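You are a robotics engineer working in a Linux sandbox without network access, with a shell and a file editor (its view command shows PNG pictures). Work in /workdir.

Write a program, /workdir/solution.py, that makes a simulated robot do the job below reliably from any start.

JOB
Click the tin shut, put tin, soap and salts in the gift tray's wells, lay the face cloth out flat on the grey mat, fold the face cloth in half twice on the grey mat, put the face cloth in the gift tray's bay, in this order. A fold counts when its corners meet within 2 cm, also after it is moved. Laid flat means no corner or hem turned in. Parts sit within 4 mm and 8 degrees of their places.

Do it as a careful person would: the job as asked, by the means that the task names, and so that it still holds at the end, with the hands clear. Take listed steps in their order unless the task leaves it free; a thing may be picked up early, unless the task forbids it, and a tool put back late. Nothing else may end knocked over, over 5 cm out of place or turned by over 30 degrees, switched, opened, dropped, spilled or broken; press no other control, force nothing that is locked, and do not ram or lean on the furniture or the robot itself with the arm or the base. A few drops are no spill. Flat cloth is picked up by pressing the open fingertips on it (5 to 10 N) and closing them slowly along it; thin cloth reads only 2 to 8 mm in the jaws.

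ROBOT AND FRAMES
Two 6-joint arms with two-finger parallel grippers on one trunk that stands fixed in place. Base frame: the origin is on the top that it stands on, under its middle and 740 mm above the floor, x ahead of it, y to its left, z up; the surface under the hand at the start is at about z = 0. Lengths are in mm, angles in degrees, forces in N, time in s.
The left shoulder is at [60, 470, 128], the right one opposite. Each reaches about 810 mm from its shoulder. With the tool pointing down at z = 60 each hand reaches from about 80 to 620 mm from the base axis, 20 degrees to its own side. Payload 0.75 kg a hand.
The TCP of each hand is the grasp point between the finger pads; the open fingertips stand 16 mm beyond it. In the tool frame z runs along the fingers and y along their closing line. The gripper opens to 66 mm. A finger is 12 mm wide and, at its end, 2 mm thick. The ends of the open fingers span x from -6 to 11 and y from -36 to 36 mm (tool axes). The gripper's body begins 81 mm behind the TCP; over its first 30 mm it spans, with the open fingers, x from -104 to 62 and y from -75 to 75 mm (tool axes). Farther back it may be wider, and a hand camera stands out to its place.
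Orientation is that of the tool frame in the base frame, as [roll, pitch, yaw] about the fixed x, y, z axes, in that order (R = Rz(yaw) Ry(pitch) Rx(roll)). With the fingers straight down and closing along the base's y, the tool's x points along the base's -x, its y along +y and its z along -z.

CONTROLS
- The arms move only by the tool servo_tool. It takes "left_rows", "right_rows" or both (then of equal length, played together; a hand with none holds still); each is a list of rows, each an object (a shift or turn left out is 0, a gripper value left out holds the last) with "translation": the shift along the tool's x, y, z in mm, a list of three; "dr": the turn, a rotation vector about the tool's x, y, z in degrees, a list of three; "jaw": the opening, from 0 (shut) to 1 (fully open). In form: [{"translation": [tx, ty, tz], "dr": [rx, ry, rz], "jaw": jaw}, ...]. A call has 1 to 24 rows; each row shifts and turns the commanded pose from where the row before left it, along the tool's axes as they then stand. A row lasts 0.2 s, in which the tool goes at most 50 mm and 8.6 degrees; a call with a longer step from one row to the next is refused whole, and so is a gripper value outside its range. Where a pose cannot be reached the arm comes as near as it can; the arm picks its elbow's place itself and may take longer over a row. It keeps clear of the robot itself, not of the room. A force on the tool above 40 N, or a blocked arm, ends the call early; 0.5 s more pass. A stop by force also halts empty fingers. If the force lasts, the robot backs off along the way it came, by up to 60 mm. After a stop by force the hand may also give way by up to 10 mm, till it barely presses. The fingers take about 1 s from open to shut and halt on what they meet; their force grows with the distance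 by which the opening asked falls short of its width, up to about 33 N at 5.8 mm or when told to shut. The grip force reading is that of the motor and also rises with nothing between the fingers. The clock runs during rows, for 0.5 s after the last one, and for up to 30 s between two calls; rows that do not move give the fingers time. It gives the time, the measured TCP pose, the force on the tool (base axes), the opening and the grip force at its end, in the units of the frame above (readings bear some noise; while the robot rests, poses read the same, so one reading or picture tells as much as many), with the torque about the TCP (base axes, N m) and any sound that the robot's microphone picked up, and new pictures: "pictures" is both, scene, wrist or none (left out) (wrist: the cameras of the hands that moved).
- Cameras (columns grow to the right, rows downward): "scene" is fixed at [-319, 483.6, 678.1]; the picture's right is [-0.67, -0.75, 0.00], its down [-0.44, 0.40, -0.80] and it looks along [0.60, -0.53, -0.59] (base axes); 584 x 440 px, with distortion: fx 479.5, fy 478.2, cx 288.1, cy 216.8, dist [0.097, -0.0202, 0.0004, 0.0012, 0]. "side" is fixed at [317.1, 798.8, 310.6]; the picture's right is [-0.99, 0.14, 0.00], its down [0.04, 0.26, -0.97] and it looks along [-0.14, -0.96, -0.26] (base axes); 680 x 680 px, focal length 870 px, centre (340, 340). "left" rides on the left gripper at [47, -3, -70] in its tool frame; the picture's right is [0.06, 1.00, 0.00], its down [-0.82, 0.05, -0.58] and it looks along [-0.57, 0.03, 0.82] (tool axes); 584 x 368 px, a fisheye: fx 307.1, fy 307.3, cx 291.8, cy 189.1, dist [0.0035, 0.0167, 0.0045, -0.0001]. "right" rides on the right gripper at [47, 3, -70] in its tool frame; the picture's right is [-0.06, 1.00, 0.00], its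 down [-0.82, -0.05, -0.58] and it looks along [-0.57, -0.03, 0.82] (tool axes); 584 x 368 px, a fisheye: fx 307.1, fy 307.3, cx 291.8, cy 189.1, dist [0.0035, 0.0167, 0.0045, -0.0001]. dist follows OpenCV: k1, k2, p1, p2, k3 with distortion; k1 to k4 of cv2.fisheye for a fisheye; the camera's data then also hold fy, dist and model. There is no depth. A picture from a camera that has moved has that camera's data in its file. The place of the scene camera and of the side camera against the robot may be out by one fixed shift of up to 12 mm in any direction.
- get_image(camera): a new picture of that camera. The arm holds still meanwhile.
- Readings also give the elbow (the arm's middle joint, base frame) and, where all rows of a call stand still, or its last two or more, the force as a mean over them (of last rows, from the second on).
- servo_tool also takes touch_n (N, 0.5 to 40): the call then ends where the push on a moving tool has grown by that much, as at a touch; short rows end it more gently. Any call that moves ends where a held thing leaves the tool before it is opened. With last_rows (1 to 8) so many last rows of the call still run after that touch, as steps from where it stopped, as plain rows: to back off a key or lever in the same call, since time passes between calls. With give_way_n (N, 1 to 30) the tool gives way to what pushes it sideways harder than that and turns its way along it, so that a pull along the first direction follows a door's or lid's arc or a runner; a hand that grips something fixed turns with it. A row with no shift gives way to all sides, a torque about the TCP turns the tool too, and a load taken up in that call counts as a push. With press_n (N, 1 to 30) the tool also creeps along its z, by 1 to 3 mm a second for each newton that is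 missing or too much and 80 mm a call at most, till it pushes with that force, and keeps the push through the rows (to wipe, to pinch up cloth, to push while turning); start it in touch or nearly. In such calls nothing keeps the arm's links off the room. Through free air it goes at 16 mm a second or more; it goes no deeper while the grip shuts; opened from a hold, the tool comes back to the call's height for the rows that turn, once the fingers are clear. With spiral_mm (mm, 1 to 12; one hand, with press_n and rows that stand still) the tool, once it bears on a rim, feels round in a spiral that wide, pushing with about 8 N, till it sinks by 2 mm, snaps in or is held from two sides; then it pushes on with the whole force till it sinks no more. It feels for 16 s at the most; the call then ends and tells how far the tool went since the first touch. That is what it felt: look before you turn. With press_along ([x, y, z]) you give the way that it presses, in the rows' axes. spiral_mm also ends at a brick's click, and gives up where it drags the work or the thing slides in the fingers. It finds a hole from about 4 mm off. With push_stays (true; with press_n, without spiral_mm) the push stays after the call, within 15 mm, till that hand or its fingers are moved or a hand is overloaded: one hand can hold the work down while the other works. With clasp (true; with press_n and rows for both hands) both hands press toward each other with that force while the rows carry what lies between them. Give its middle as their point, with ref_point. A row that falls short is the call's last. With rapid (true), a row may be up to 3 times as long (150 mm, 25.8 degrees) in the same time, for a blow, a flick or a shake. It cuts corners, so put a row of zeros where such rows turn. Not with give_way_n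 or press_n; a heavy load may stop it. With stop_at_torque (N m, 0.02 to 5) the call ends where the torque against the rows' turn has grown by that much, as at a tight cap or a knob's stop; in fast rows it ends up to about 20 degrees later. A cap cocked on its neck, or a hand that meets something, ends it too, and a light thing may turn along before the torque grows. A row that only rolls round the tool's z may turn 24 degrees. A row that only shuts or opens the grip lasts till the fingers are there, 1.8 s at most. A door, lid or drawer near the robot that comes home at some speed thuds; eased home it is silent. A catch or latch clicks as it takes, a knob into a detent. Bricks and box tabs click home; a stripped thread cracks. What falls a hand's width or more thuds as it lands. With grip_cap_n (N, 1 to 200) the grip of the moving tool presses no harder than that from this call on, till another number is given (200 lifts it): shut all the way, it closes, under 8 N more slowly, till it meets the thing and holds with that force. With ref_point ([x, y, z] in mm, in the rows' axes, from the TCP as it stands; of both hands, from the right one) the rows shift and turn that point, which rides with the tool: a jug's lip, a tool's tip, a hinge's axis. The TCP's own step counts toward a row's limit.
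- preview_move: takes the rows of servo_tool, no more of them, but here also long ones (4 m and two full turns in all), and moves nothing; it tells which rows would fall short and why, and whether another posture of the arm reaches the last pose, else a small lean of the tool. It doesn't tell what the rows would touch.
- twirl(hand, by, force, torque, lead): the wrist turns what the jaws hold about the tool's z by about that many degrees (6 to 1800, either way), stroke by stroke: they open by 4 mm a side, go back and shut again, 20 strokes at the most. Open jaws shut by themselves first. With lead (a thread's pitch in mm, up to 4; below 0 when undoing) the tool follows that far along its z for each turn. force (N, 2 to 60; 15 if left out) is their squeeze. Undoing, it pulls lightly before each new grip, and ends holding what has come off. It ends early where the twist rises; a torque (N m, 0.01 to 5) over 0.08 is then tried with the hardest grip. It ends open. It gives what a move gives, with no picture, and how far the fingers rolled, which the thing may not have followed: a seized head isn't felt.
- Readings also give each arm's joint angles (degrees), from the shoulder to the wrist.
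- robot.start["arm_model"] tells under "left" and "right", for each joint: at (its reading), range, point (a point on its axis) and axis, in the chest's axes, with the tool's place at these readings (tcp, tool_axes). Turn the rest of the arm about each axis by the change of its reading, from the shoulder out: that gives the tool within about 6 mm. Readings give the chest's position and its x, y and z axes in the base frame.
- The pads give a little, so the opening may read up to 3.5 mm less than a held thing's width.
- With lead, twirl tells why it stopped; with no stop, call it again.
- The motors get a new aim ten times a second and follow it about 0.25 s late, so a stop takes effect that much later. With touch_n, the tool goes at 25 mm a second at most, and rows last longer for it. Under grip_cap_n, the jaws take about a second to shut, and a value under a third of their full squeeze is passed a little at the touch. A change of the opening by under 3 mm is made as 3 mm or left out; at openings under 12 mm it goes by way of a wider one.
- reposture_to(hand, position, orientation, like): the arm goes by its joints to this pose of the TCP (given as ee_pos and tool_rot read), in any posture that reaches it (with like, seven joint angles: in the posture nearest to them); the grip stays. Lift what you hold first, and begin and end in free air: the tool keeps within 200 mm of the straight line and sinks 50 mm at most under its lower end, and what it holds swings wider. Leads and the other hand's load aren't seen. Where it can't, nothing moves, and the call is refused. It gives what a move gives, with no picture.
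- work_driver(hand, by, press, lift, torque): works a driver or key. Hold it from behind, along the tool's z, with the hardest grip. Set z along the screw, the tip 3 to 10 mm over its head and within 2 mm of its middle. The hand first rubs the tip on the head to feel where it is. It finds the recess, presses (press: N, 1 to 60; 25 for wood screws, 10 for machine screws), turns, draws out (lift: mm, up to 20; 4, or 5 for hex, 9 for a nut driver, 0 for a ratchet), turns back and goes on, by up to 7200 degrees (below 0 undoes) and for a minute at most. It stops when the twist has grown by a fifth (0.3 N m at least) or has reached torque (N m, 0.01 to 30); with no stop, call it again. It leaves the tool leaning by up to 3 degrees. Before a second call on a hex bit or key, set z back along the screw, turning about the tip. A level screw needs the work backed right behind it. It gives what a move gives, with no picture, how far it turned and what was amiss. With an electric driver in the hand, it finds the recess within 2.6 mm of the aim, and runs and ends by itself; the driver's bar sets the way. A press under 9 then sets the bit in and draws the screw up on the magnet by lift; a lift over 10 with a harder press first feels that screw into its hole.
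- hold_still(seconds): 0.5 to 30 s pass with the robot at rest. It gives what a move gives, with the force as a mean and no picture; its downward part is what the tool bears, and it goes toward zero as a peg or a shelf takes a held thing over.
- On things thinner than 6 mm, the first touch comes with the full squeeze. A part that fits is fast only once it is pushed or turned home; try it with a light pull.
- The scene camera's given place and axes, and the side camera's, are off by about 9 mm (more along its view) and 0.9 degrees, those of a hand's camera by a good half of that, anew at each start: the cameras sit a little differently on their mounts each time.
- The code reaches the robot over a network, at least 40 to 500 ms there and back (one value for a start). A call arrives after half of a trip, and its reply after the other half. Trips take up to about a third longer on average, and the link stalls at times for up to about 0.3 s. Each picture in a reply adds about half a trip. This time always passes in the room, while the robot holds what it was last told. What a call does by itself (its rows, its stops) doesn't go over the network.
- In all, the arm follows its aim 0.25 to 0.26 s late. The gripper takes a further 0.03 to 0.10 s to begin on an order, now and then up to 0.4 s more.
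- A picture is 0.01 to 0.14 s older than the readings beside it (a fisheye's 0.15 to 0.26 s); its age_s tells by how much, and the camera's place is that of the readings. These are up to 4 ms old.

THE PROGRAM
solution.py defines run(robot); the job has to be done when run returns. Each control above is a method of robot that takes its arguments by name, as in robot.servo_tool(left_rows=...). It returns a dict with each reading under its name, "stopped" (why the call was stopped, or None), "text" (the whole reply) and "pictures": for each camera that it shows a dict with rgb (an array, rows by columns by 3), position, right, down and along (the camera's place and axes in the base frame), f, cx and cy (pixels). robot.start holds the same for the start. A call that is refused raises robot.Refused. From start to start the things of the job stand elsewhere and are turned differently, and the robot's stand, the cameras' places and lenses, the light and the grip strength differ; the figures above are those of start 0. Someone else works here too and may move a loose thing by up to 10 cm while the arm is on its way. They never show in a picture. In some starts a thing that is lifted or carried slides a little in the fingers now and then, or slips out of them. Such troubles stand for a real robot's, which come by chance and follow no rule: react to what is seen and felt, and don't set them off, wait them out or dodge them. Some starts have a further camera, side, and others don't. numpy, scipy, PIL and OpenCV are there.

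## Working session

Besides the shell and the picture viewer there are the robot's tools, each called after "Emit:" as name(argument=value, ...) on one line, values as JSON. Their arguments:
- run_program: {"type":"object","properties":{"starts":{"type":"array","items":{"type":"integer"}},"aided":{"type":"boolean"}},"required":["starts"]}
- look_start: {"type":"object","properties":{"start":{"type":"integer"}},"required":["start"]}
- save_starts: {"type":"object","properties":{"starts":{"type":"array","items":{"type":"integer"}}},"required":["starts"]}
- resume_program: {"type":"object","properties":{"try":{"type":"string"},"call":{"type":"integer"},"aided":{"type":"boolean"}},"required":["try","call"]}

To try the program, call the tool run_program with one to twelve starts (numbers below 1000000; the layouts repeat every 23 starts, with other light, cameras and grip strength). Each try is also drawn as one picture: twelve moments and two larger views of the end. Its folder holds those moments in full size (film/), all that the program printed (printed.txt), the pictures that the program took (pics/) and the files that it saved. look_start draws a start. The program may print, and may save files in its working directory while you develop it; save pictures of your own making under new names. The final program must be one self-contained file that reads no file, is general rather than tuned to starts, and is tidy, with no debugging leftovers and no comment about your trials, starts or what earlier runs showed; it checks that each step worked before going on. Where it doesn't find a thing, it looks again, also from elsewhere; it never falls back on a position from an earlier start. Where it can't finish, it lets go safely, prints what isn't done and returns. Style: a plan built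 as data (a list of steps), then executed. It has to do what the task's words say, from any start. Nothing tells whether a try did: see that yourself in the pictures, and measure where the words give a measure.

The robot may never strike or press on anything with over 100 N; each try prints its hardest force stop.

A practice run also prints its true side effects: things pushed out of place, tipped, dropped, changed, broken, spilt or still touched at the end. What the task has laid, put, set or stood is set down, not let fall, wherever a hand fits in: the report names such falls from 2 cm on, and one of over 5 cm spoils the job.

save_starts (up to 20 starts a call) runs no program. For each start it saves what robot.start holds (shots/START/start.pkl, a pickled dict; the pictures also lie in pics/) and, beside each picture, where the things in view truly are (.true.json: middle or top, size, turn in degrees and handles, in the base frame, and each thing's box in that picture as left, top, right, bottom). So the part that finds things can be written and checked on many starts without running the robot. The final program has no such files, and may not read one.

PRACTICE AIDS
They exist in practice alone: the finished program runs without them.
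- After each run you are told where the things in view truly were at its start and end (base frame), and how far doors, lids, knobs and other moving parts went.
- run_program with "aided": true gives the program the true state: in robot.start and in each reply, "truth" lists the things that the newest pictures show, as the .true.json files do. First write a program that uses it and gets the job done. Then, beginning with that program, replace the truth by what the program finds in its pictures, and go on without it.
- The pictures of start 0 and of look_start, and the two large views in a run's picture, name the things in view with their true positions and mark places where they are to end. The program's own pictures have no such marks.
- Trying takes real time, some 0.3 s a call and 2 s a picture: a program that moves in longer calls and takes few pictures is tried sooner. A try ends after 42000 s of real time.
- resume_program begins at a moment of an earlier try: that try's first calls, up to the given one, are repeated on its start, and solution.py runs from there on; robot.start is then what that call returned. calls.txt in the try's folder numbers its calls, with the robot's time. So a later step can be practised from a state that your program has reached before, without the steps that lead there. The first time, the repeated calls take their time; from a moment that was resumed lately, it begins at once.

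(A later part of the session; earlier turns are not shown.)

View /workdir/tmp/m1.png

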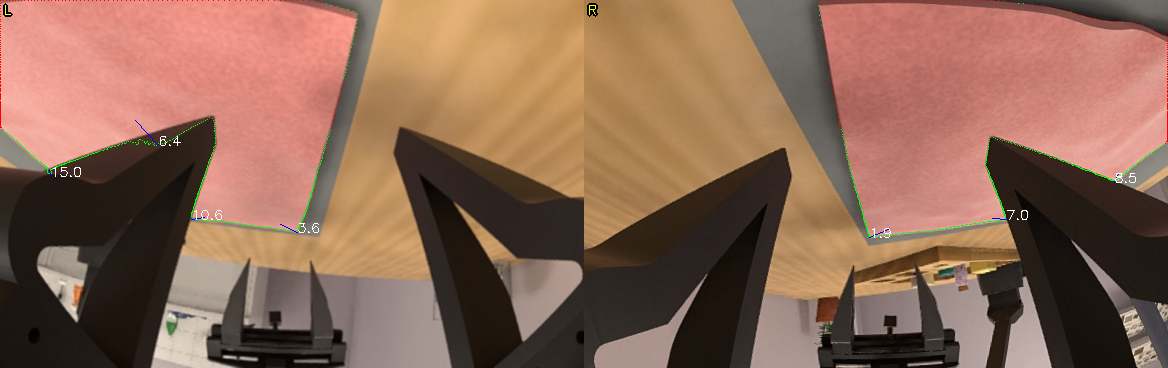

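```bash
cd /workdir && ls src dev && wc -l src/*.py && cat src/h_hands.py
```

```text
dev:
build.sh
cals.json
cals.py
dry.py
e1.py
e10.py
e11.py
e12.py
e13.py
e14.py
e15.py
e16.py
e17.py
e18.py
e2.py
e3.py
e4.py
e5.py
e6.py
e7.py
e8.py
e9.py
geo.py
kin.py
lib.py
logwrap.py
matfit.py
mkcal.py
mkrs.py
montage.py
pics.py
rs.py
seq.py
stage.py
sum.py
t1.py
t10.py
t11.py
t12.py
t13.py
t14.py
t15.py
t16.py
t17.py
t18.py
t19.py
t2.py
t20.py
t21.py
t22.py
t23.py
t24.py
t25.py
t26.py
t27.py
t28.py
t29.py
t3.py
t4.py
t5.py
t6.py
t7.py
t8.py
t9.py
tags.py
tell.py
trayfit.py
u.py
v.py
w.py
x.py
xlib.py
y.py

src:
a_base.py
b_rig.py
c_edges.py
d_world.py
e_cloth_view.py
f_parts_view.py
g_packer.py
h_hands.py
i_folder.py
  281 src/a_base.py
   86 src/b_rig.py
  230 src/c_edges.py
  249 src/d_world.py
  162 src/e_cloth_view.py
  142 src/f_parts_view.py
  362 src/g_packer.py
  242 src/h_hands.py
  221 src/i_folder.py
 1975 total


# ---------------------------------------------------------------- cloth moves

class Hem:
    """One hand's part in a fold. It takes the hem `inset` from a corner, one finger beyond the hem, and turns it
    over till that corner lies `bias` off the lying one. Both come with their neighbours along their hems."""

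    DEPTH, GAP, DRAG, RISE, LEAN, OPEN = 46.0, 60.0, 25.0, 85.0, 45, 40.0
    CURL = {1: 17.0, 2: 17.0}

    def __init__(self, arm, corners, lying, inset, layers, bias=(0.0, 0.0), twist=0.0, length=CLOTH_SIDE):
        self.arm, self.inset, self.layers, self.bias, self.length = arm, inset, layers, bias, length
        self.corner, self.along = corners[0], unit(corners[1] - corners[0])
        self.lying, self.lying_along = lying[0], unit(lying[1] - lying[0])
        self.side = np.sign(across(self.along) @ (self.lying - self.corner))
        self.way = across(self.along) * self.side
        self.twist = twist + wrap(bearing(self.lying_along) - bearing(self.along))
        self.tilt = self.end_tilt = self.lean = 0.0
        self.taut = None

    def upright(self):
        point = self.corner + self.along * self.inset + self.way * (self.DEPTH - self.GAP / 2)
        return stance(point, 0, self.arm.facing(point, bearing(self.along)), self.along * self.tilt)

    def grip(self, height=0.0):
        """The pose for the pinch, leaning so that one finger meets the cloth as the other meets the mat."""
        return swung(shifted(self.upright(), up=height), self.way * (2 + 2.5 * self.layers))

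    def drawn(self, draw):
        return shifted(self.upright(), -self.way * draw, LAYER * self.layers + 6)

    def end(self):
        """Where to let go. The flap in the jaws is what the taut cloth lacks of its length."""
        flap = self.length - (self.lying - self.taut[:2]) @ self.way + self.curl()
        along = heading(bearing(self.along) + self.twist)
        point = self.lying + self.bias + along * self.inset - across(along) * self.side * flap
        height = LAYER * (self.layers + 1) + self.OPEN / 2 * math.sin(math.radians(self.lean))
        return stance(point, height, self.taut[3] + self.twist, along * self.end_tilt)

    def curl(self):
        """How much farther than its length the flap falls, having been bent round the fingertips."""
        return self.CURL[self.layers] * (1 - self.lean / 60)

    def arc(self, tenths):
        """Poses along the way over, on which the fingers come to lean so that the flap falls forward."""
        end = self.end()
        return [swung(shifted(self.taut + (end - self.taut) * (1 - math.cos(angle)) / 2, up=self.RISE * math.sin(angle)),
                      -self.way * self.lean * np.clip((angle - 0.9) / 1.7, 0, 1))
                for angle in np.multiply(tenths, math.pi / 10)]

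    def release(self):
        """The poses by which the open fingers draw out from under the flap."""
        end = self.arc([10])[0]
        out = end - np.r_[50 * tool_frame(end)[:3, 2], 0, 0, 0]
        return [out, swung(shifted(out, up=30), self.way * self.lean)]

    def first_poses(self, draw):
        return [self.drawn(draw), self.grip(), self.grip(60)]

    def last_poses(self, draw):
        trial = copy.copy(self)
        trial.taut, trial.lying = self.drawn(draw), self.lying - self.way * (draw + self.DRAG)
        return trial.release() + trial.arc((10, 8, 6, 4, 2))


class Hands:
    """The ways of looking at, sliding, pinching and laying cloth."""

    VIEWS = ((470, 150, -20), (520, -150, -20), (520, 90, -20), (540, -90, -20), (540, 0, -20))

    def __init__(self, world):
        self.world, self.rig = world, world.rig
        self.left, self.right = world.arms

    def glance(self, arm, point, distance, twist, tilt, height):
        """The cloth in two pictures from one pose, the fingers open and shut, each filling in the other."""
        self.world.park(self.left if arm is self.right else self.right)
        camera = self.world.look(arm, point, distance, twist, tilt, 25)
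        if camera is None:
            return None
        self.rig.stay([arm], 6, jaw=0, pictures="wrist")
        shut = self.world.camera(arm)
        darker = cv2.GaussianBlur(brightness(camera.rgb) - brightness(shut.rgb), (0, 0), 1.5) > 30
        hidden = ndimage.binary_dilation(ndimage.binary_opening(darker, iterations=2), iterations=4)
        shut.rgb = np.where(hidden[..., None], camera.rgb, shut.rgb)
        return ClothView(shut, height)

    def view(self, arm, point, height=CLOTH_HEIGHT, scale=1.0):
        """The most complete view that can be had of the cloth near a point; None if it does not show."""
        best = None
        for distance, twist, tilt in self.VIEWS:
            view = self.glance(arm, point, distance * scale, twist, tilt, height)
            if view is None or view.area < 3000:
                if best is None and view is not None:
                    return None
                continue
            print("   view", view.middle, "area %.2f" % (view.area / CLOTH_SIDE ** 2), "open %.2f" % view.open.mean())  # DEBUG
            best = view if best is None or view.open.mean() > best.open.mean() else best
            if view.whole:
                break
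            point = view.middle
        return best

    def fits(self, arm, pose):
        return self.world.headroom(pose) > 6 and self.world.can_stand(arm, pose, 20)

    def leaned(self, arm, pose, axis=None, most=45):
        """The pose with the least added lean that suits the arm, along `axis` if given; None if there is none."""
        ways = [heading(arm.outward(pose) + more) for more in (0, 45, -45, 90, -90, 135, -135, 180)]
        for lean in range(0, most + 1, 3):
            for way in (ways if axis is None else [axis, -axis])[:None if lean else 1]:
                candidate = pose + np.r_[0, 0, 0, 0, way * lean]
                if self.fits(arm, candidate):
                    return candidate
        return None

    def reach(self, arm, pose, axis=None):
        found = self.leaned(arm, pose, axis)
        if found is None:
            print("! unreachable", arm.side, pose)  # DEBUG
            raise Trouble("the face cloth is out of the " + arm.side + " hand's reach")
        return found

    def come_down(self, poses, gap, height):
        """Bring the fingertips from above to `height` over their poses."""
        if len(poses) == 1:
            self.world.park(self.left if self.right in poses else self.right)
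        return all(self.world.travel(arm, self.reach(arm, shifted(pose, up=60)), jaw=gap, rest=0)
                   for arm, pose in sorted(poses.items(), key=lambda item: item[0] is self.left)) and all(
            self.rig.move({arm: [shifted(pose, up=up)] for arm, pose in poses.items()}, speed=70, rest=0)
            for up in (height + 8, height))

    def rise(self, arms, jaw=None):
        self.rig.move({arm: [self.leaned(arm, shifted(arm.goal, up=50)) if self.fits(arm, arm.goal)
                             else shifted(arm.goal, up=50)] for arm in arms}, speed=120, rest=0, jaw=jaw)

    def slide(self, strokes, force=4.0, height=9):
        """Press shut fingertips on the cloth and draw it along; `strokes` gives each arm's line of points."""
        for apart in (8, 16, 24, 32):
            paths = {}
            for arm, points in strokes.items():
                side = 1 if arm is self.right else -1
                poses = [stance(point, 0, 90 * side, (-6, apart * side)) if len(strokes) > 1
                         else stance(point, 0, arm.outward(np.mean(points, 0))) for point in points]
                paths[arm] = np.array([self.reach(arm, pose) for pose in poses])
            if len(paths) == 1 or min(room_between(*poses) for poses in zip(*paths.values())) > 15:
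                break
        else:
            raise Trouble("the hands have no room side by side")
        if self.come_down({arm: path[0] for arm, path in paths.items()}, 0, height):
            run = np.r_[0, np.cumsum(np.max([norm(np.diff(path[:, :2], axis=0)) for path in paths.values()], 0) + 1)]
            marks = np.r_[np.linspace(0, run[-1], int(np.clip(run[-1] / 18, 3, 16)) + 1)[1:], run[-1]]
            self.rig.play({arm: [None] * 7 + [shifted(np.array([np.interp(mark, run, values) for values in path.T]),
                                                      up=height) for mark in marks]
                           for arm, path in paths.items()}, press_n=force)
        self.rise(strokes)

    def pinch(self, grips, height, force, gap):
        """Press the open fingertips down from `height` over their poses and close them slowly."""
        down = np.mean([-tool_frame(pose)[2, :3] for pose in grips.values()], 0)
        if all(self.rig.move({arm: [shifted(pose, up=up)] for arm, pose in grips.items()}, speed=70, rest=0)
               for up in (height + 9, height)):
            for still in (7, 3, 3):
                if self.rig.stay(grips, still + 4, press_n=force, press_along=unit(down).tolist(),
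                                 jaw={arm: min(arm.gap, gap) * np.r_[np.ones(still), 2 / 3, 1 / 3, 0] for arm in grips}):
                    break
        if not self.holds(grips):
            raise Trouble("the face cloth was not caught")

    def holds(self, arms):
        return all(2.5 < arm.gap < 30 and arm.grip > 2 for arm in arms)

    def carry(self, paths, speed, **options):
        if not (self.rig.move(paths, speed=speed, **options) and self.holds(paths)):
            raise Trouble("the face cloth slipped from the fingers")

    def fit_together(self, hems, poses):
        return ((len(hems) == 1 or min(room_between(*pair) for pair in zip(*poses)) > 35)
                and all(self.fits(hem.arm, pose) for hem, own in zip(hems, poses) for pose in own))

    def fit_start(self, hems, draw):
        """Tilt the hands so that they reach the hems; the draw, cut short if need be."""
        for draw in np.r_[np.arange(draw, 10, -12), 10]:
            for tilt in sorted(range(-36, 37, 4), key=abs):
                for hem in hems:
                    hem.tilt = tilt
                if self.fit_together(hems, [hem.first_poses(draw) for hem in hems]):
                    return draw
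        raise Trouble("the face cloth's hem is out of reach")

    def fit_end(self, hems, draw):
        """Give the hands as much of their lean at the fold's end as there is room for."""
        for lean in range(Hem.LEAN, -1, -5):
            for tilt in sorted(range(-24, 25, 8), key=abs):
                for hem in hems:
                    hem.lean, hem.end_tilt = lean, tilt
                if self.fit_together(hems, [hem.last_poses(draw) for hem in hems]):
                    return
        raise Trouble("there is no room to fold the face cloth")

    def sight_corner(self, hem, corner, legs):
        found = ClothView(self.world.camera(hem.arm), LAYER * hem.layers / 2).corner_near(corner, legs)
        print("!  corner", None if found is None else (found - corner).round(1))  # DEBUG
        return found

    def turn_over(self, hems, draw):
        """Pinch the hems, draw the cloth taut, carry them over onto the lying corners and let the flaps fall."""
        rig, arms, thickness = self.rig, [hem.arm for hem in hems], LAYER * hems[0].layers
        draw = self.fit_start(hems, draw)
        self.fit_end(hems, draw)
        print("!  plan", hems[0].tilt, round(draw), hems[0].lean, hems[0].end_tilt, uv(self, hems[0].way, hems[0].lying))  # DEBUG
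        if self.left not in arms:
            self.world.park(self.left)
        for hem in hems[::-1]:
            self.world.travel(hem.arm, hem.grip(60), jaw=Hem.GAP, rest=0)
        rig.move({hem.arm: [hem.grip(45)] for hem in hems}, speed=70, rest=2, pictures="wrist")
        for hem in hems:
            hem.corner = self.sight_corner(hem, hem.corner, (hem.along * (hem.inset + 35), hem.way * 50))
            if hem.corner is None:
                raise Trouble("the face cloth is not where it was")
        self.pinch({hem.arm: hem.grip() for hem in hems}, thickness + 3, 6, Hem.GAP)
        print("!  took", [arm.gap for arm in arms], [(hem.arm.pose() - hem.grip())[:3].round() for hem in hems], uv(self, hems[0].way, hems[0].lying))  # DEBUG
        for hem in hems:
            hem.inset = (hem.arm.pose()[:2] - hem.corner) @ hem.along
        self.carry({hem.arm: [hem.drawn(3), hem.drawn(draw)] for hem in hems}, 70)
        for hem in hems:
            hem.taut = np.r_[hem.arm.pose()[:3], hem.arm.goal[3:]]
            hem.lying = hem.lying - hem.way * (draw + Hem.DRAG)
        print("!  taut", [hem.taut[:3].round(1) for hem in hems], uv(self, hems[0].way, hems[0].lying))  # DEBUG
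        self.carry({hem.arm: hem.arc(range(1, 6)) for hem in hems}, 90, rest=2, pictures="wrist")
        for hem in hems:
            seen = self.sight_corner(hem, hem.lying, (hem.lying_along * max(hem.inset, 50), -hem.way * 50))
            hem.lying = hem.lying if seen is None else seen
        print("!  apex", ["%.1f" % (hem.length - (hem.lying - hem.taut[:2]) @ hem.way) for hem in hems], uv(self, hems[0].way, hems[0].lying))  # DEBUG
        self.carry({hem.arm: hem.arc(range(6, 10)) for hem in hems}, 80, rest=0)
        self.carry({hem.arm: hem.arc([10]) for hem in hems}, 60, pictures="wrist")  # DEBUG pictures
        print("!  down", [(arm.pose() - arm.goal)[:3].round() for arm in arms], uv(self, hems[0].way, hems[0].lying))  # DEBUG
        rig.stay(arms, 3, jaw=Hem.OPEN)
        print("!  open", uv(self, hems[0].way, hems[0].lying))  # DEBUG
        rig.move({hem.arm: hem.release() for hem in hems}, speed=70, rest=2, pictures="wrist")
        print("!  done", uv(self, hems[0].way, hems[0].lying), tell(self, hems[0].way))  # DEBUG
```

```bash
cd /workdir && cat src/i_folder.py
```

```text
# ---------------------------------------------------------------- laying out, folding and packing the cloth

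class Folder:
    """The steps with the face cloth."""

    SKEW, FOLDED_X = 7.0, 150.0

    def __init__(self, world, packer):
        self.world, self.packer, self.hands = world, packer, Hands(world)
        self.left, self.right = world.arms
        self.tray_home = self.goal = self.view = None

    # ------------------------------------------------------------ room on the mat

    def tray_edge(self):
        """How far to the right the tray reaches."""
        return carry(self.world.tray, raised(box_corners((0, 0), TRAY_SIZE), 0))[:, 1].min()

    def make_room(self):
        """Choose the cloth's place on the mat, and slide the tray off it if need be."""
        mat, slack = self.world.mat[:2, 3], (np.array(MAT_SIZE) - CLOTH_SIDE) / 2 - 10
        self.goal = np.array([mat[0] + slack[0], np.clip(-195, mat[1] - slack[1], mat[1] + slack[1])])
        lack = self.goal[1] + CLOTH_SIDE / 2 + 15 - self.tray_edge()
        if lack > 0:
            self.tray_home = self.world.tray[:2, 3] if self.tray_home is None else self.tray_home
            self.packer.slide_tray(self.world.tray[:2, 3] + [0, lack + 25])

    def put_tray_back(self):
        if self.tray_home is not None:
            self.packer.slide_tray(self.tray_home)

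    # ------------------------------------------------------------ seeing

    def find(self, point=None, height=CLOTH_HEIGHT, scale=1.0):
        """Look at the cloth where it is expected, else all over the table."""
        spots = [(self.right, self.goal + offset) for offset in ([80, -280], [0, 0], [220, -100], [120, -450])]
        spots += [(self.left, self.world.tray[:2, 3]), (self.left, np.array([400.0, 150.0]))]
        for arm, spot in ([] if point is None else [(self.right, point)]) + spots:
            self.view = self.hands.view(arm, spot, height, scale)
            if self.view is not None:
                return self.view
            scale = 1.0
        raise Trouble("the face cloth could not be found")

    def lies_flat(self):
        sheet = Sheet(self.view.outline)
        print("!  sheet %.2f" % (self.view.area / CLOTH_SIDE ** 2), sheet.sides.round(), "%.1f" % sheet.misfit, self.view.whole, tell(self))  # DEBUG
        return self.view.whole and sheet.misfit < 13 and np.abs(sheet.sides - CLOTH_SIDE).max() < 12

    def goal_corners(self, inset=0.0):
        return np.roll(box_corners(self.goal, np.full(2, CLOTH_SIDE - 2 * inset)), -1, 0)

    def lies_in_place(self):
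        sheet = Sheet(self.view.outline)
        return norm(sheet.corners - self.goal_corners()).max() < 35 and outside_box(
            carry(inverse(self.world.mat), raised(sheet.corners, 0)), (0, 0), MAT_SIZE).max() < 4

    # ------------------------------------------------------------ laying out

    def draw_out(self):
        """Draw the heap by its best corner to the far left of the mat."""
        end = self.goal + [200, 115]
        corners = [corner for corner in self.view.corners() if corner.flaw < 6]
        print("   corners", [(c.point.round(), round(c.inward), round(float(c.flaw), 1)) for c in corners])  # DEBUG
        if corners:
            start = min(corners, key=lambda corner: corner.flaw + norm(corner.point - end) / 40).inside(22)
        else:
            start = self.view.front(unit(end - self.view.middle), 18)
        self.hands.slide({self.right: (start, end)})
        self.find(end + unit(start - end) * 150)

    def near_hem(self):
        """Two neighbouring corners, left and right, by which both hands can draw the cloth to its place."""
        corners = [corner for corner in self.view.corners() if corner.flaw < 6]
        print("   corners", [(c.point.round(), round(c.inward), round(float(c.flaw), 1)) for c in corners])  # DEBUG
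        pairs = [(a, b) for a in corners for b in corners
                 if 200 < norm(a.point - b.point) < 295 and abs(wrap(bearing(a.point - b.point) - 90)) < 60
                 and (self.view.middle - a.point) @ across(b.point - a.point) > 0
                 and self.hands.leaned(self.left, stance(a.inside(24), 0, -90), most=30) is not None]
        return min(pairs, key=lambda pair: pair[0].flaw + pair[1].flaw, default=None)

    def spread(self, hem):
        """Draw the hem taut and square to the mat, then toward the robot."""
        starts, ends = [corner.inside(24) for corner in hem], self.goal_corners(17)[2:] + [[0, 10], [0, -5]]
        x = max(min(start[0] for start in starts) - 10, ends[0][0])
        self.hands.slide({arm: (start, np.array([x, end[1]]), end)
                          for arm, start, end in zip((self.left, self.right), starts, ends)})
        self.find(self.goal)

    def free_run(self, start, way, most):
        """How far a fingertip can draw the cloth that way before it nears the tray, the robot or the wall."""
        for length in range(0, int(most), 10):
            point = start + way * (length + 10)
            if (point[0] > 530 and way[0] > 0 or point[0] < 110 and way[0] < 0
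                    or point[1] > self.goal[1] + 115 and way[1] > 0 or point[1] < -580 and way[1] < 0
                    or not 175 < norm(point - self.right.base) < 660):
                return length
        return most

    def draw(self, way, length):
        start = self.view.front(way, 18)
        shift = way * self.free_run(start, way, length)
        print("!  draw", start.round(), shift.round())  # DEBUG
        self.hands.slide({self.right: (start, start + shift)})
        self.find(self.view.middle + shift)

    def unroll(self):
        """Draw the cloth away from what is turned under, which rolls out behind it."""
        square = self.view.full_square()
        rim = np.vstack([line_edge(a, b, 10)[:, :2] for a, b in zip(square, np.roll(square, -1, 0))] + [square])
        lack = np.maximum(outside_polygon(rim, self.view.outline), 0.1)
        way = -unit(lack ** 2 @ (rim - square.mean(0)))
        length = 2 * lack.max() + 90
        short = length - self.free_run(self.view.front(way, 18), way, length)
        if short > 30:
            self.draw(-way, short)
        self.draw(way, length)

    def lay_flat(self):
        self.find()
        self.draw_out()
        self.smooth()

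    def smooth(self):
        spread = False
        for _ in range(8):
            flat, hem = self.lies_flat(), self.near_hem()
            if flat and self.lies_in_place():
                return
            if flat:
                sheet = Sheet(self.view.outline)
                shift = self.goal - sheet.middle
                if hem and (norm(shift) < 50 or unit(shift)[0] < -0.6):
                    self.spread((sheet.corner(2), sheet.corner(3)))
                else:
                    shift += [110, -15]
                    self.draw(unit(shift), norm(shift))
            elif hem and not spread:
                self.spread(hem)
                spread = True
            else:
                self.unroll()
        raise Trouble("the face cloth would not lie flat")

    # ------------------------------------------------------------ folding

    def fold_once(self):
        """Turn the far hem over toward the robot, askew by what the second fold will take back."""
        sheet = Sheet(self.view.outline)
        far_right, far_left, near_left, near_right = sheet.corners
        side = unit(near_left - near_right)
        way, twist = across(side), -math.degrees(2 * self.SKEW / CLOTH_SIDE)
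        hems = [Hem(self.left, (far_left, far_right), (near_left, near_right), 25, 1, (side - way) * self.SKEW, twist),
                Hem(self.right, (far_right, far_left), (near_right, near_left), 25, 1, (side + way) * self.SKEW, twist)]
        self.hands.turn_over(hems, self.FOLDED_X - min(near_left[0], near_right[0]) - Hem.DRAG)
        self.find(hems[0].lying - side * 140 - way * 70, 2 * LAYER - 3, 0.8)
        strip = Sheet(self.view.outline)
        print("!  strip", strip.sides.round(), "%.1f" % strip.misfit)  # DEBUG
        if strip.misfit > 14 or strip.size[0] > 160 or not 265 < strip.size[1] < 300:
            raise Trouble("the first fold's corners do not meet")

    def fold_twice(self):
        """Turn the strip's right end over onto its left end."""
        strip = Sheet(self.view.outline)
        far_right, far_left, near_left, near_right = strip.corners
        hem = Hem(self.right, (near_right, far_right), (near_left, far_left), 54, 2, length=strip.size[1])
        self.hands.turn_over([hem], 0)
        self.find(hem.lying + (hem.along - hem.way) * 70, 3 * LAYER, 0.65)
        square = Sheet(self.view.outline)
        print("!  square", square.sides.round(), "%.1f" % square.misfit)  # DEBUG
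        if square.misfit > 16 or square.size.max() > 165:
            raise Trouble("the second fold's corners do not meet")

    # ------------------------------------------------------------ packing

    def ways_into_bay(self, yaw, depth):
        """Paths that lay the hanging cloth along a diagonal of the bay, the easiest first."""
        hands, tray, paths = self.hands, self.world.tray, []
        hanging = CLOTH_SIDE / math.sqrt(2) - depth
        for quarter in range(4):
            inward = heading(bearing(tray[:, 0]) + 45 + 90 * quarter)
            end = carry(tray, raised(BAY_CENTRE, 0))[:2] - inward * (hanging - depth) / 2
            end = stance(end, BAY_FLOOR + 5, self.left.facing(end, bearing(inward) + yaw))
            path = [hands.leaned(self.left, shifted(end, inward * hanging * run, hanging * rise), most=21)
                    for run, rise in ((1, 1.35), (1, 1), (0.9, 0.75), (0.6, 0.45), (0.3, 0.2), (0.1, 0.06), (0, 0))]
            if all(pose is not None for pose in path):
                paths.append(path)
        return sorted(paths, key=lambda path: abs(path[0][3] - self.left.goal[3]) + 4 * norm(np.array(path)[:, 4:]).max())

    def pack(self, depth=26):
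        """Take the folded cloth by its four corners, so that they stay together, and lay it in the bay."""
        hands, arm = self.hands, self.left
        self.packer.find_tray()
        square = Sheet(self.view.outline)
        corner, legs = square.corners[2], unit(square.corners[[1, 3]] - square.corners[2])
        inward = unit(legs.sum(0))
        grip = hands.reach(arm, stance(corner + inward * depth, 0, arm.facing(corner, bearing(inward), 180)), inward)
        self.world.park(self.right)
        self.world.travel(arm, hands.reach(arm, shifted(grip, up=60)), jaw=FULL_GAP, rest=2, pictures="wrist")
        seen = ClothView(self.world.camera(arm), 2 * LAYER).corner_near(corner, legs * 60)
        print("!  stack", None if seen is None else (seen - corner).round(1), tell(self))  # DEBUG
        if seen is None:
            raise Trouble("the folded face cloth's corners do not show")
        grip = shifted(grip, seen - corner)
        paths = self.ways_into_bay(grip[3] - bearing(inward), depth)
        if not paths:
            raise Trouble("the bay is out of reach")
        hands.pinch({arm: grip}, 5, 2.5, FULL_GAP)
        print("!  took", arm.gap, tell(self))  # DEBUG
        hands.carry({arm: [hands.reach(arm, shifted(grip, inward * run, rise))
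                           for run, rise in ((3, 45), (25, 110), (70, 180), (90, 240))]}, 90)
        print("!  hang", arm.gap, tell(self))  # DEBUG
        self.world.travel(arm, paths[0][0], height=240, speed=120)
        hands.carry({arm: paths[0][1:]}, 90)
        print("!  laid", arm.gap, tell(self))  # DEBUG
        hands.rig.stay([arm], 5, jaw=FULL_GAP)
        hands.rise([arm])
        self.view = hands.view(arm, carry(self.world.tray, raised(BAY_CENTRE, 0))[:2], BAY_FLOOR + 3 * LAYER, 0.7)
        print("!  bay", tell(self), carry(inverse(self.world.tray), trueC(self))[:, :2].mean(0).round())  # DEBUG
```

```bash
cd /workdir && cat src/a_base.py src/b_rig.py
```

```text
import copy
import math

import cv2
import numpy as np
from scipy import ndimage
from scipy.optimize import least_squares
from scipy.spatial.transform import Rotation


class Trouble(Exception):
    """A step that could not be done."""


# ---------------------------------------------------------------- geometry

def turn(vector):
    """Rotation matrix of a rotation vector in degrees."""
    return cv2.Rodrigues(np.radians(np.asarray(vector, float)))[0]


def turn_of(matrix):
    return np.degrees(Rotation.from_matrix(matrix).as_rotvec())


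def frame(position, rotation=None):
    matrix = np.eye(4)
    matrix[:3, 3] = position
    if rotation is not None:
        matrix[:3, :3] = rotation
    return matrix


def flat_frame(x, y, yaw, z=0.0):
    return frame([x, y, z], turn([0, 0, yaw]))


def nudge(step):
    """The frame of a shift and a rotation vector, six numbers."""
    return frame(step[:3], turn(step[3:]))


def inverse(matrix):
    return frame(-matrix[:3, :3].T @ matrix[:3, 3], matrix[:3, :3].T)


def carry(matrix, points):
    return np.asarray(points, float) @ matrix[:3, :3].T + matrix[:3, 3]


def raised(points, z):
    points = np.asarray(points, float)[..., :2]
    return np.concatenate([points, np.full(points.shape[:-1] + (1,), float(z))], -1)


def norm(vector):
    return np.linalg.norm(vector, axis=-1)


def unit(vector):
    vector = np.asarray(vector, float)
    return vector / (norm(vector)[..., None] + 1e-12)


def bearing(vector):
    return math.degrees(math.atan2(vector[1], vector[0]))


def heading(angle):
    return np.array([math.cos(math.radians(angle)), math.sin(math.radians(angle))])


def across(vector):
    """The vector turned left by a right angle."""
    vector = np.asarray(vector, float)
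    return np.stack([-vector[..., 1], vector[..., 0]], -1)


def wrap(angle, period=360.0):
    return (angle + period / 2) % period - period / 2


def distance_to_leg(point, start, end):
    way = end - start
    return norm(start + way * np.clip((point - start) @ way / (way @ way + 1e-9), 0, 1) - point)


def outside_box(points, centre, size):
    """How far points lie outside a box; below 0 inside it."""
    return (np.abs(points[..., :2] - np.asarray(centre)) - np.asarray(size) / 2).max(-1)


# ---------------------------------------------------------------- cameras

class Camera:
    """A picture with its lens; `place` takes camera axes to the base frame."""

    def __init__(self, picture):
        axes = np.array([picture["right"], picture["down"], picture["along"]], float).T
        self.rgb = np.asarray(picture["rgb"])
        self.place = frame(picture["position"], Rotation.from_matrix(axes).as_matrix())
        self.focal = np.array([picture["f"], picture.get("fy", picture["f"])], float)
        self.centre = np.array([picture["cx"], picture["cy"]], float)
        self.dist = np.array(picture.get("dist", np.zeros(5)), float)
        self.fisheye = picture.get("model") == "fisheye"

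    def _stretch(self, angle):
        k, square = self.dist, angle * angle
        return 1 + square * (k[0] + square * (k[1] + square * (k[2] + square * k[3])))

    def project(self, local):
        """Pixels of points given in camera axes."""
        if self.fisheye:
            radius = np.hypot(local[..., 0], local[..., 1]) + 1e-9
            angle = np.arctan2(radius, local[..., 2])
            flat = local[..., :2] * (angle * self._stretch(angle) / radius)[..., None]
        else:
            k, depth = self.dist, np.maximum(local[..., 2], 1e-3)
            x, y = local[..., 0] / depth, local[..., 1] / depth
            square = np.minimum(x * x + y * y, 2.0)
            gain = 1 + square * (k[0] + square * (k[1] + square * k[4]))
            flat = np.stack([x * gain + 2 * k[2] * x * y + k[3] * (square + 2 * x * x),
                             y * gain + k[2] * (square + 2 * y * y) + 2 * k[3] * x * y], -1)
        return flat * self.focal + self.centre

    def pixels(self, points):
        return self.project(carry(inverse(self.place), points))

    def rays(self, pixels):
        """Unit rays of pixels, in camera axes."""
        pixels = np.asarray(pixels, float)
        flat = (pixels - self.centre) / self.focal
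        if self.fisheye:
            radius = norm(flat) + 1e-9
            angle = radius
            for _ in range(8):
                angle = radius / self._stretch(angle)
            return np.concatenate([flat * (np.sin(angle) / radius)[..., None], np.cos(angle)[..., None]], -1)
        rays = raised(flat, 1)
        for _ in range(6):
            rays[..., :2] += (pixels - self.project(rays)) / self.focal
        return unit(rays)

    def on_plane(self, pixels, z):
        """Where the pixels' rays meet the level plane at height z."""
        rays = self.rays(pixels) @ self.place[:3, :3].T
        return self.place[:3, 3] + rays * ((z - self.place[2, 3]) / np.minimum(rays[..., 2], -1e-3))[..., None]


# ---------------------------------------------------------------- arms

DOWN = np.diag([-1.0, 1.0, -1.0])
TIP = np.array([3.5, 0.0, 15.5])
FULL_GAP = 66.0
JOINTS = [0, 1, 3, 4, 5, 6]
JOINT_LAG = np.array([0.1, 0.52, 0.35, 0.07, 0.1, 0.06])


def stance(point, z, yaw, lean=(0.0, 0.0)):
    """A hand's pose: the point between the fingertips, the way its camera faces, and
    the level vector (degrees) by which the fingers point away from straight down."""
    return np.array([point[0], point[1], z, yaw, lean[0], lean[1]], float)


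def tool_frame(pose):
    rotation = turn([pose[5], -pose[4], 0]) @ turn([0, 0, pose[3]]) @ DOWN
    return frame(pose[:3] - rotation @ TIP, rotation)


def stance_of(tool, near):
    """The pose of a tool frame, with the equivalent of its yaw that is nearest to `near`."""
    fingers = tool[:3, 2]
    lean = unit(fingers[:2]) * math.degrees(math.atan2(norm(fingers[:2]), -fingers[2]))
    upright = turn([lean[1], -lean[0], 0]).T @ tool[:3, :3]
    tip = carry(tool, TIP)
    return stance(tip, tip[2], near + wrap(bearing(-upright[:, 0]) - near), lean)


def swung(pose, lean):
    """The pose with the fingers swung about their tips by a further lean."""
    rotation = turn([lean[1], -lean[0], 0]) @ tool_frame(pose)[:3, :3]
    return stance_of(frame(pose[:3] - rotation @ TIP, rotation), pose[3])


def shifted(pose, shift=(0.0, 0.0), up=0.0):
    return pose + np.array([shift[0], shift[1], up, 0, 0, 0])


class Arm:
    """One arm's kinematics, its readings and the joint offsets found by calibration."""

    def __init__(self, side, start):
        model = start["arm_model"][side]
        chest = frame(start["chest position"], np.array(start["chest axes"], float).T)
        self.side = side
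        self.zero = np.array(model["at"], float)[JOINTS]
        self.limits = np.array(model["range"], float)[JOINTS]
        self.points = carry(chest, np.array(model["point"])[JOINTS])
        self.axes = unit(np.array(model["axis"], float)[JOINTS]) @ chest[:3, :3].T
        self.home = chest @ frame(model["tcp"], Rotation.from_matrix(np.array(model["tool_axes"]).T).as_matrix())
        self.base = self.points[0, :2]
        self.span = norm(self.points[2] - self.points[1]) + norm(self.points[4] - self.points[2])
        self.hand_length = norm(self.home[:3, 3] - self.points[4])
        self.offsets = np.zeros(6)
        self.update(start)
        self.given_mount = inverse(self.read) @ Camera(start["pictures"][side]).place
        self.mount = self.given_mount
        self.goal = self.pose()
        self.aimed, self.drift = self.joints, np.zeros(6)

    def update(self, reply):
        side = self.side
        rotation = Rotation.from_euler("xyz", reply[side + "_tool_rot"], degrees=True).as_matrix()
        self.read = frame(reply[side + "_ee_pos"], rotation)
        self.joints = np.array(reply[side + "_joint angles"], float)[JOINTS]
        self.force = np.array(reply[side + "_ft_force"], float)
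        self.gap = float(reply[side + "_finger_gap"])
        self.grip = float(reply[side + "_grasp_force"])

    def chain(self, joints):
        """The tool's frame and each joint's axis and point at these joint angles."""
        moved, axes, points = np.eye(4), [], []
        for axis, point, angle in zip(self.axes, self.points, joints - self.zero):
            axes.append(moved[:3, :3] @ axis)
            points.append(carry(moved, point))
            rotation = turn(axis * angle)
            moved = moved @ frame(point - rotation @ point, rotation)
        return moved @ self.home, np.array(axes), np.array(points)

    def tool(self, joints):
        return self.chain(joints)[0]

    def solve(self, target, joints):
        """Joint angles for a tool frame, starting from `joints`, and the miss in mm."""
        for _ in range(40):
            now, axes, points = self.chain(joints)
            miss = np.r_[target[:3, 3] - now[:3, 3], 200 * np.radians(turn_of(target[:3, :3] @ now[:3, :3].T))]
            if norm(miss) < 0.02:
                break
            slope = np.r_[np.cross(axes, now[:3, 3] - points).T, 200 * axes.T]
            step = np.degrees(np.linalg.solve(slope.T @ slope + 25 * np.eye(6), slope.T @ miss))
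            joints = np.clip(joints + step * min(1.0, 20 / np.abs(step).max()), *self.limits.T)
        return joints, norm(miss)

    def correction(self, joints, offsets=None):
        """Takes a frame on the hand from where it is read to where it truly is."""
        offsets = self.offsets if offsets is None else offsets
        return self.tool(joints + offsets) @ inverse(self.tool(joints))

    def true_tool(self):
        return self.correction(self.joints) @ self.read

    def outward(self, point):
        """Bearing of a point from the arm's base."""
        return bearing(np.asarray(point[:2]) - self.base)

    def facing(self, point, yaw, period=360.0):
        """The equivalent of `yaw` that turns the wrist least at that point."""
        ahead = self.outward(point)
        return ahead + wrap(yaw - ahead, period)

    def pose(self):
        tool = self.true_tool()
        return stance_of(tool, self.outward(carry(tool, TIP)))

    def posture(self, pose):
        """Joint angles for a pose, elbow up and wrist unflipped, and the miss in mm."""
        joints = self.zero.copy()
        swing = self.outward(pose) - self.outward(self.home[:3, 3])
        joints[0] += swing * self.axes[0, 2]
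        joints[5] += (pose[3] - swing - bearing(-self.home[:3, 0])) * self.axes[5, 2]
        return self.solve(tool_frame(pose), np.clip(joints, *self.limits.T))

    def reaches(self, pose):
        """Whether the pose is within reach, with room at the joints' ends."""
        wrist = carry(tool_frame(pose), [0, 0, -self.hand_length])
        if norm(wrist - self.points[1]) > self.span - 12 or abs(pose[3] - self.outward(pose)) > 175:
            return False
        joints, miss = self.posture(pose)
        room = np.minimum(joints - self.limits[:, 0], self.limits[:, 1] - joints)
        return bool(miss < 0.5 and room.min() > 6 and joints[4] > 12)


# ---------------------------------------------------------------- motion

class Rig:
    """Both arms, moved along paths of true poses."""

    def __init__(self, robot):
        self.robot = robot
        self.left, self.right = Arm("left", robot.start), Arm("right", robot.start)
        self.reply = robot.start
        self.snaps = 0

    def call(self, name, **arguments):
        self.reply = getattr(self.robot, name)(**arguments)
        for arm in (self.left, self.right):
            arm.update(self.reply)
        self.snaps += any("snap" in line or "click" in line
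                          for line in self.reply["text"].splitlines() if line.startswith("heard"))
        return self.reply

    def move(self, paths, speed=160.0, rest=1, jaw=None, **options):
        """Play `paths` (arm: list of poses, of equal length) together; True if not stopped."""
        tracks = {arm: [] for arm in paths}
        last = {arm: arm.goal for arm in paths}
        for poses in zip(*paths.values()):
            steps = [pose - last[arm] for arm, pose in zip(paths, poses)]
            count = max(1, *(math.ceil(max(norm(step[:3]) / (0.2 * speed), norm(step[3:]) / 7.0) - 1e-6)
                             for step in steps))
            for arm, step in zip(paths, steps):
                tracks[arm] += [last[arm] + step * (k + 1) / count for k in range(count)]
                last[arm] = tracks[arm][-1]
        return self.play({arm: track + track[-1:] * rest for arm, track in tracks.items()}, jaw, **options)

    def go(self, arm, *poses, **options):
        return self.move({arm: poses}, **options)

    def lower(self, arm, pose, heights, **options):
        """Come down on a pose by steps; each step mends what the joints' friction left of the last."""
        return all(self.go(arm, shifted(pose, up=height), speed=60, **options) for height in heights)

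    def stay(self, arms, count=1, jaw=None, **options):
        """Rows that stand still: to work the jaws, to press, or for a picture."""
        return self.play({arm: [None] * count for arm in arms}, jaw, **options)

    def play(self, tracks, jaw=None, pictures=None, **options):
        length = len(next(iter(tracks.values())))
        for first in range(0, length, 24):
            arguments = dict(options)
            if pictures and first + 24 >= length:
                arguments["pictures"] = pictures
            for arm, track in tracks.items():
                gaps = jaw.get(arm) if isinstance(jaw, dict) else jaw
                gaps = list(gaps) if np.ndim(gaps) else [gaps]
                gaps = (gaps + gaps[-1:] * length)[first:first + 24]
                arguments[arm.side + "_rows"] = self.rows(arm, track[first:first + 24], gaps)
            reply = self.call("servo_tool", **arguments)
            stopped = reply["stopped"] or ("out of reach" in reply["text"]
                                           and any(norm((arm.pose() - arm.goal)[:3]) > 15 for arm in tracks))
            if stopped or "press_n" in options:
                for arm in tracks:
                    arm.goal = arm.pose()
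            if stopped:
                return False
        return True

    @staticmethod
    def rows(arm, track, gaps):
        """Rows that take the arm through true poses (None stands still), leading each joint by its lag."""
        joints, _ = arm.solve(arm.read, arm.joints)
        joints = joints - 0.4 * np.clip(joints - arm.aimed, -0.2, 0.2)
        rows, command = [], arm.tool(joints + arm.drift * JOINT_LAG)
        for pose, gap in zip(track, gaps):
            shift = spin = np.zeros(3)
            if pose is not None:
                wanted = arm.solve(tool_frame(pose), joints + arm.offsets)[0] - arm.offsets
                arm.drift = np.clip(arm.drift + (wanted - joints) / 0.12, -1, 1)
                joints, arm.aimed, arm.goal = wanted, wanted, pose
                step = inverse(command) @ arm.tool(joints + arm.drift * JOINT_LAG)
                shift, spin = (part * min(1.0, most / (norm(part) + 1e-9))
                               for part, most in ((step[:3, 3], 49.5), (turn_of(step[:3, :3]), 8.5)))
                command = command @ nudge(np.r_[shift, spin])
            rows.append({"translation": shift.tolist(), "dr": spin.tolist()})
            if gap is not None:
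                rows[-1]["jaw"] = float(np.clip(gap / FULL_GAP, 0, 1))
        return rows
```

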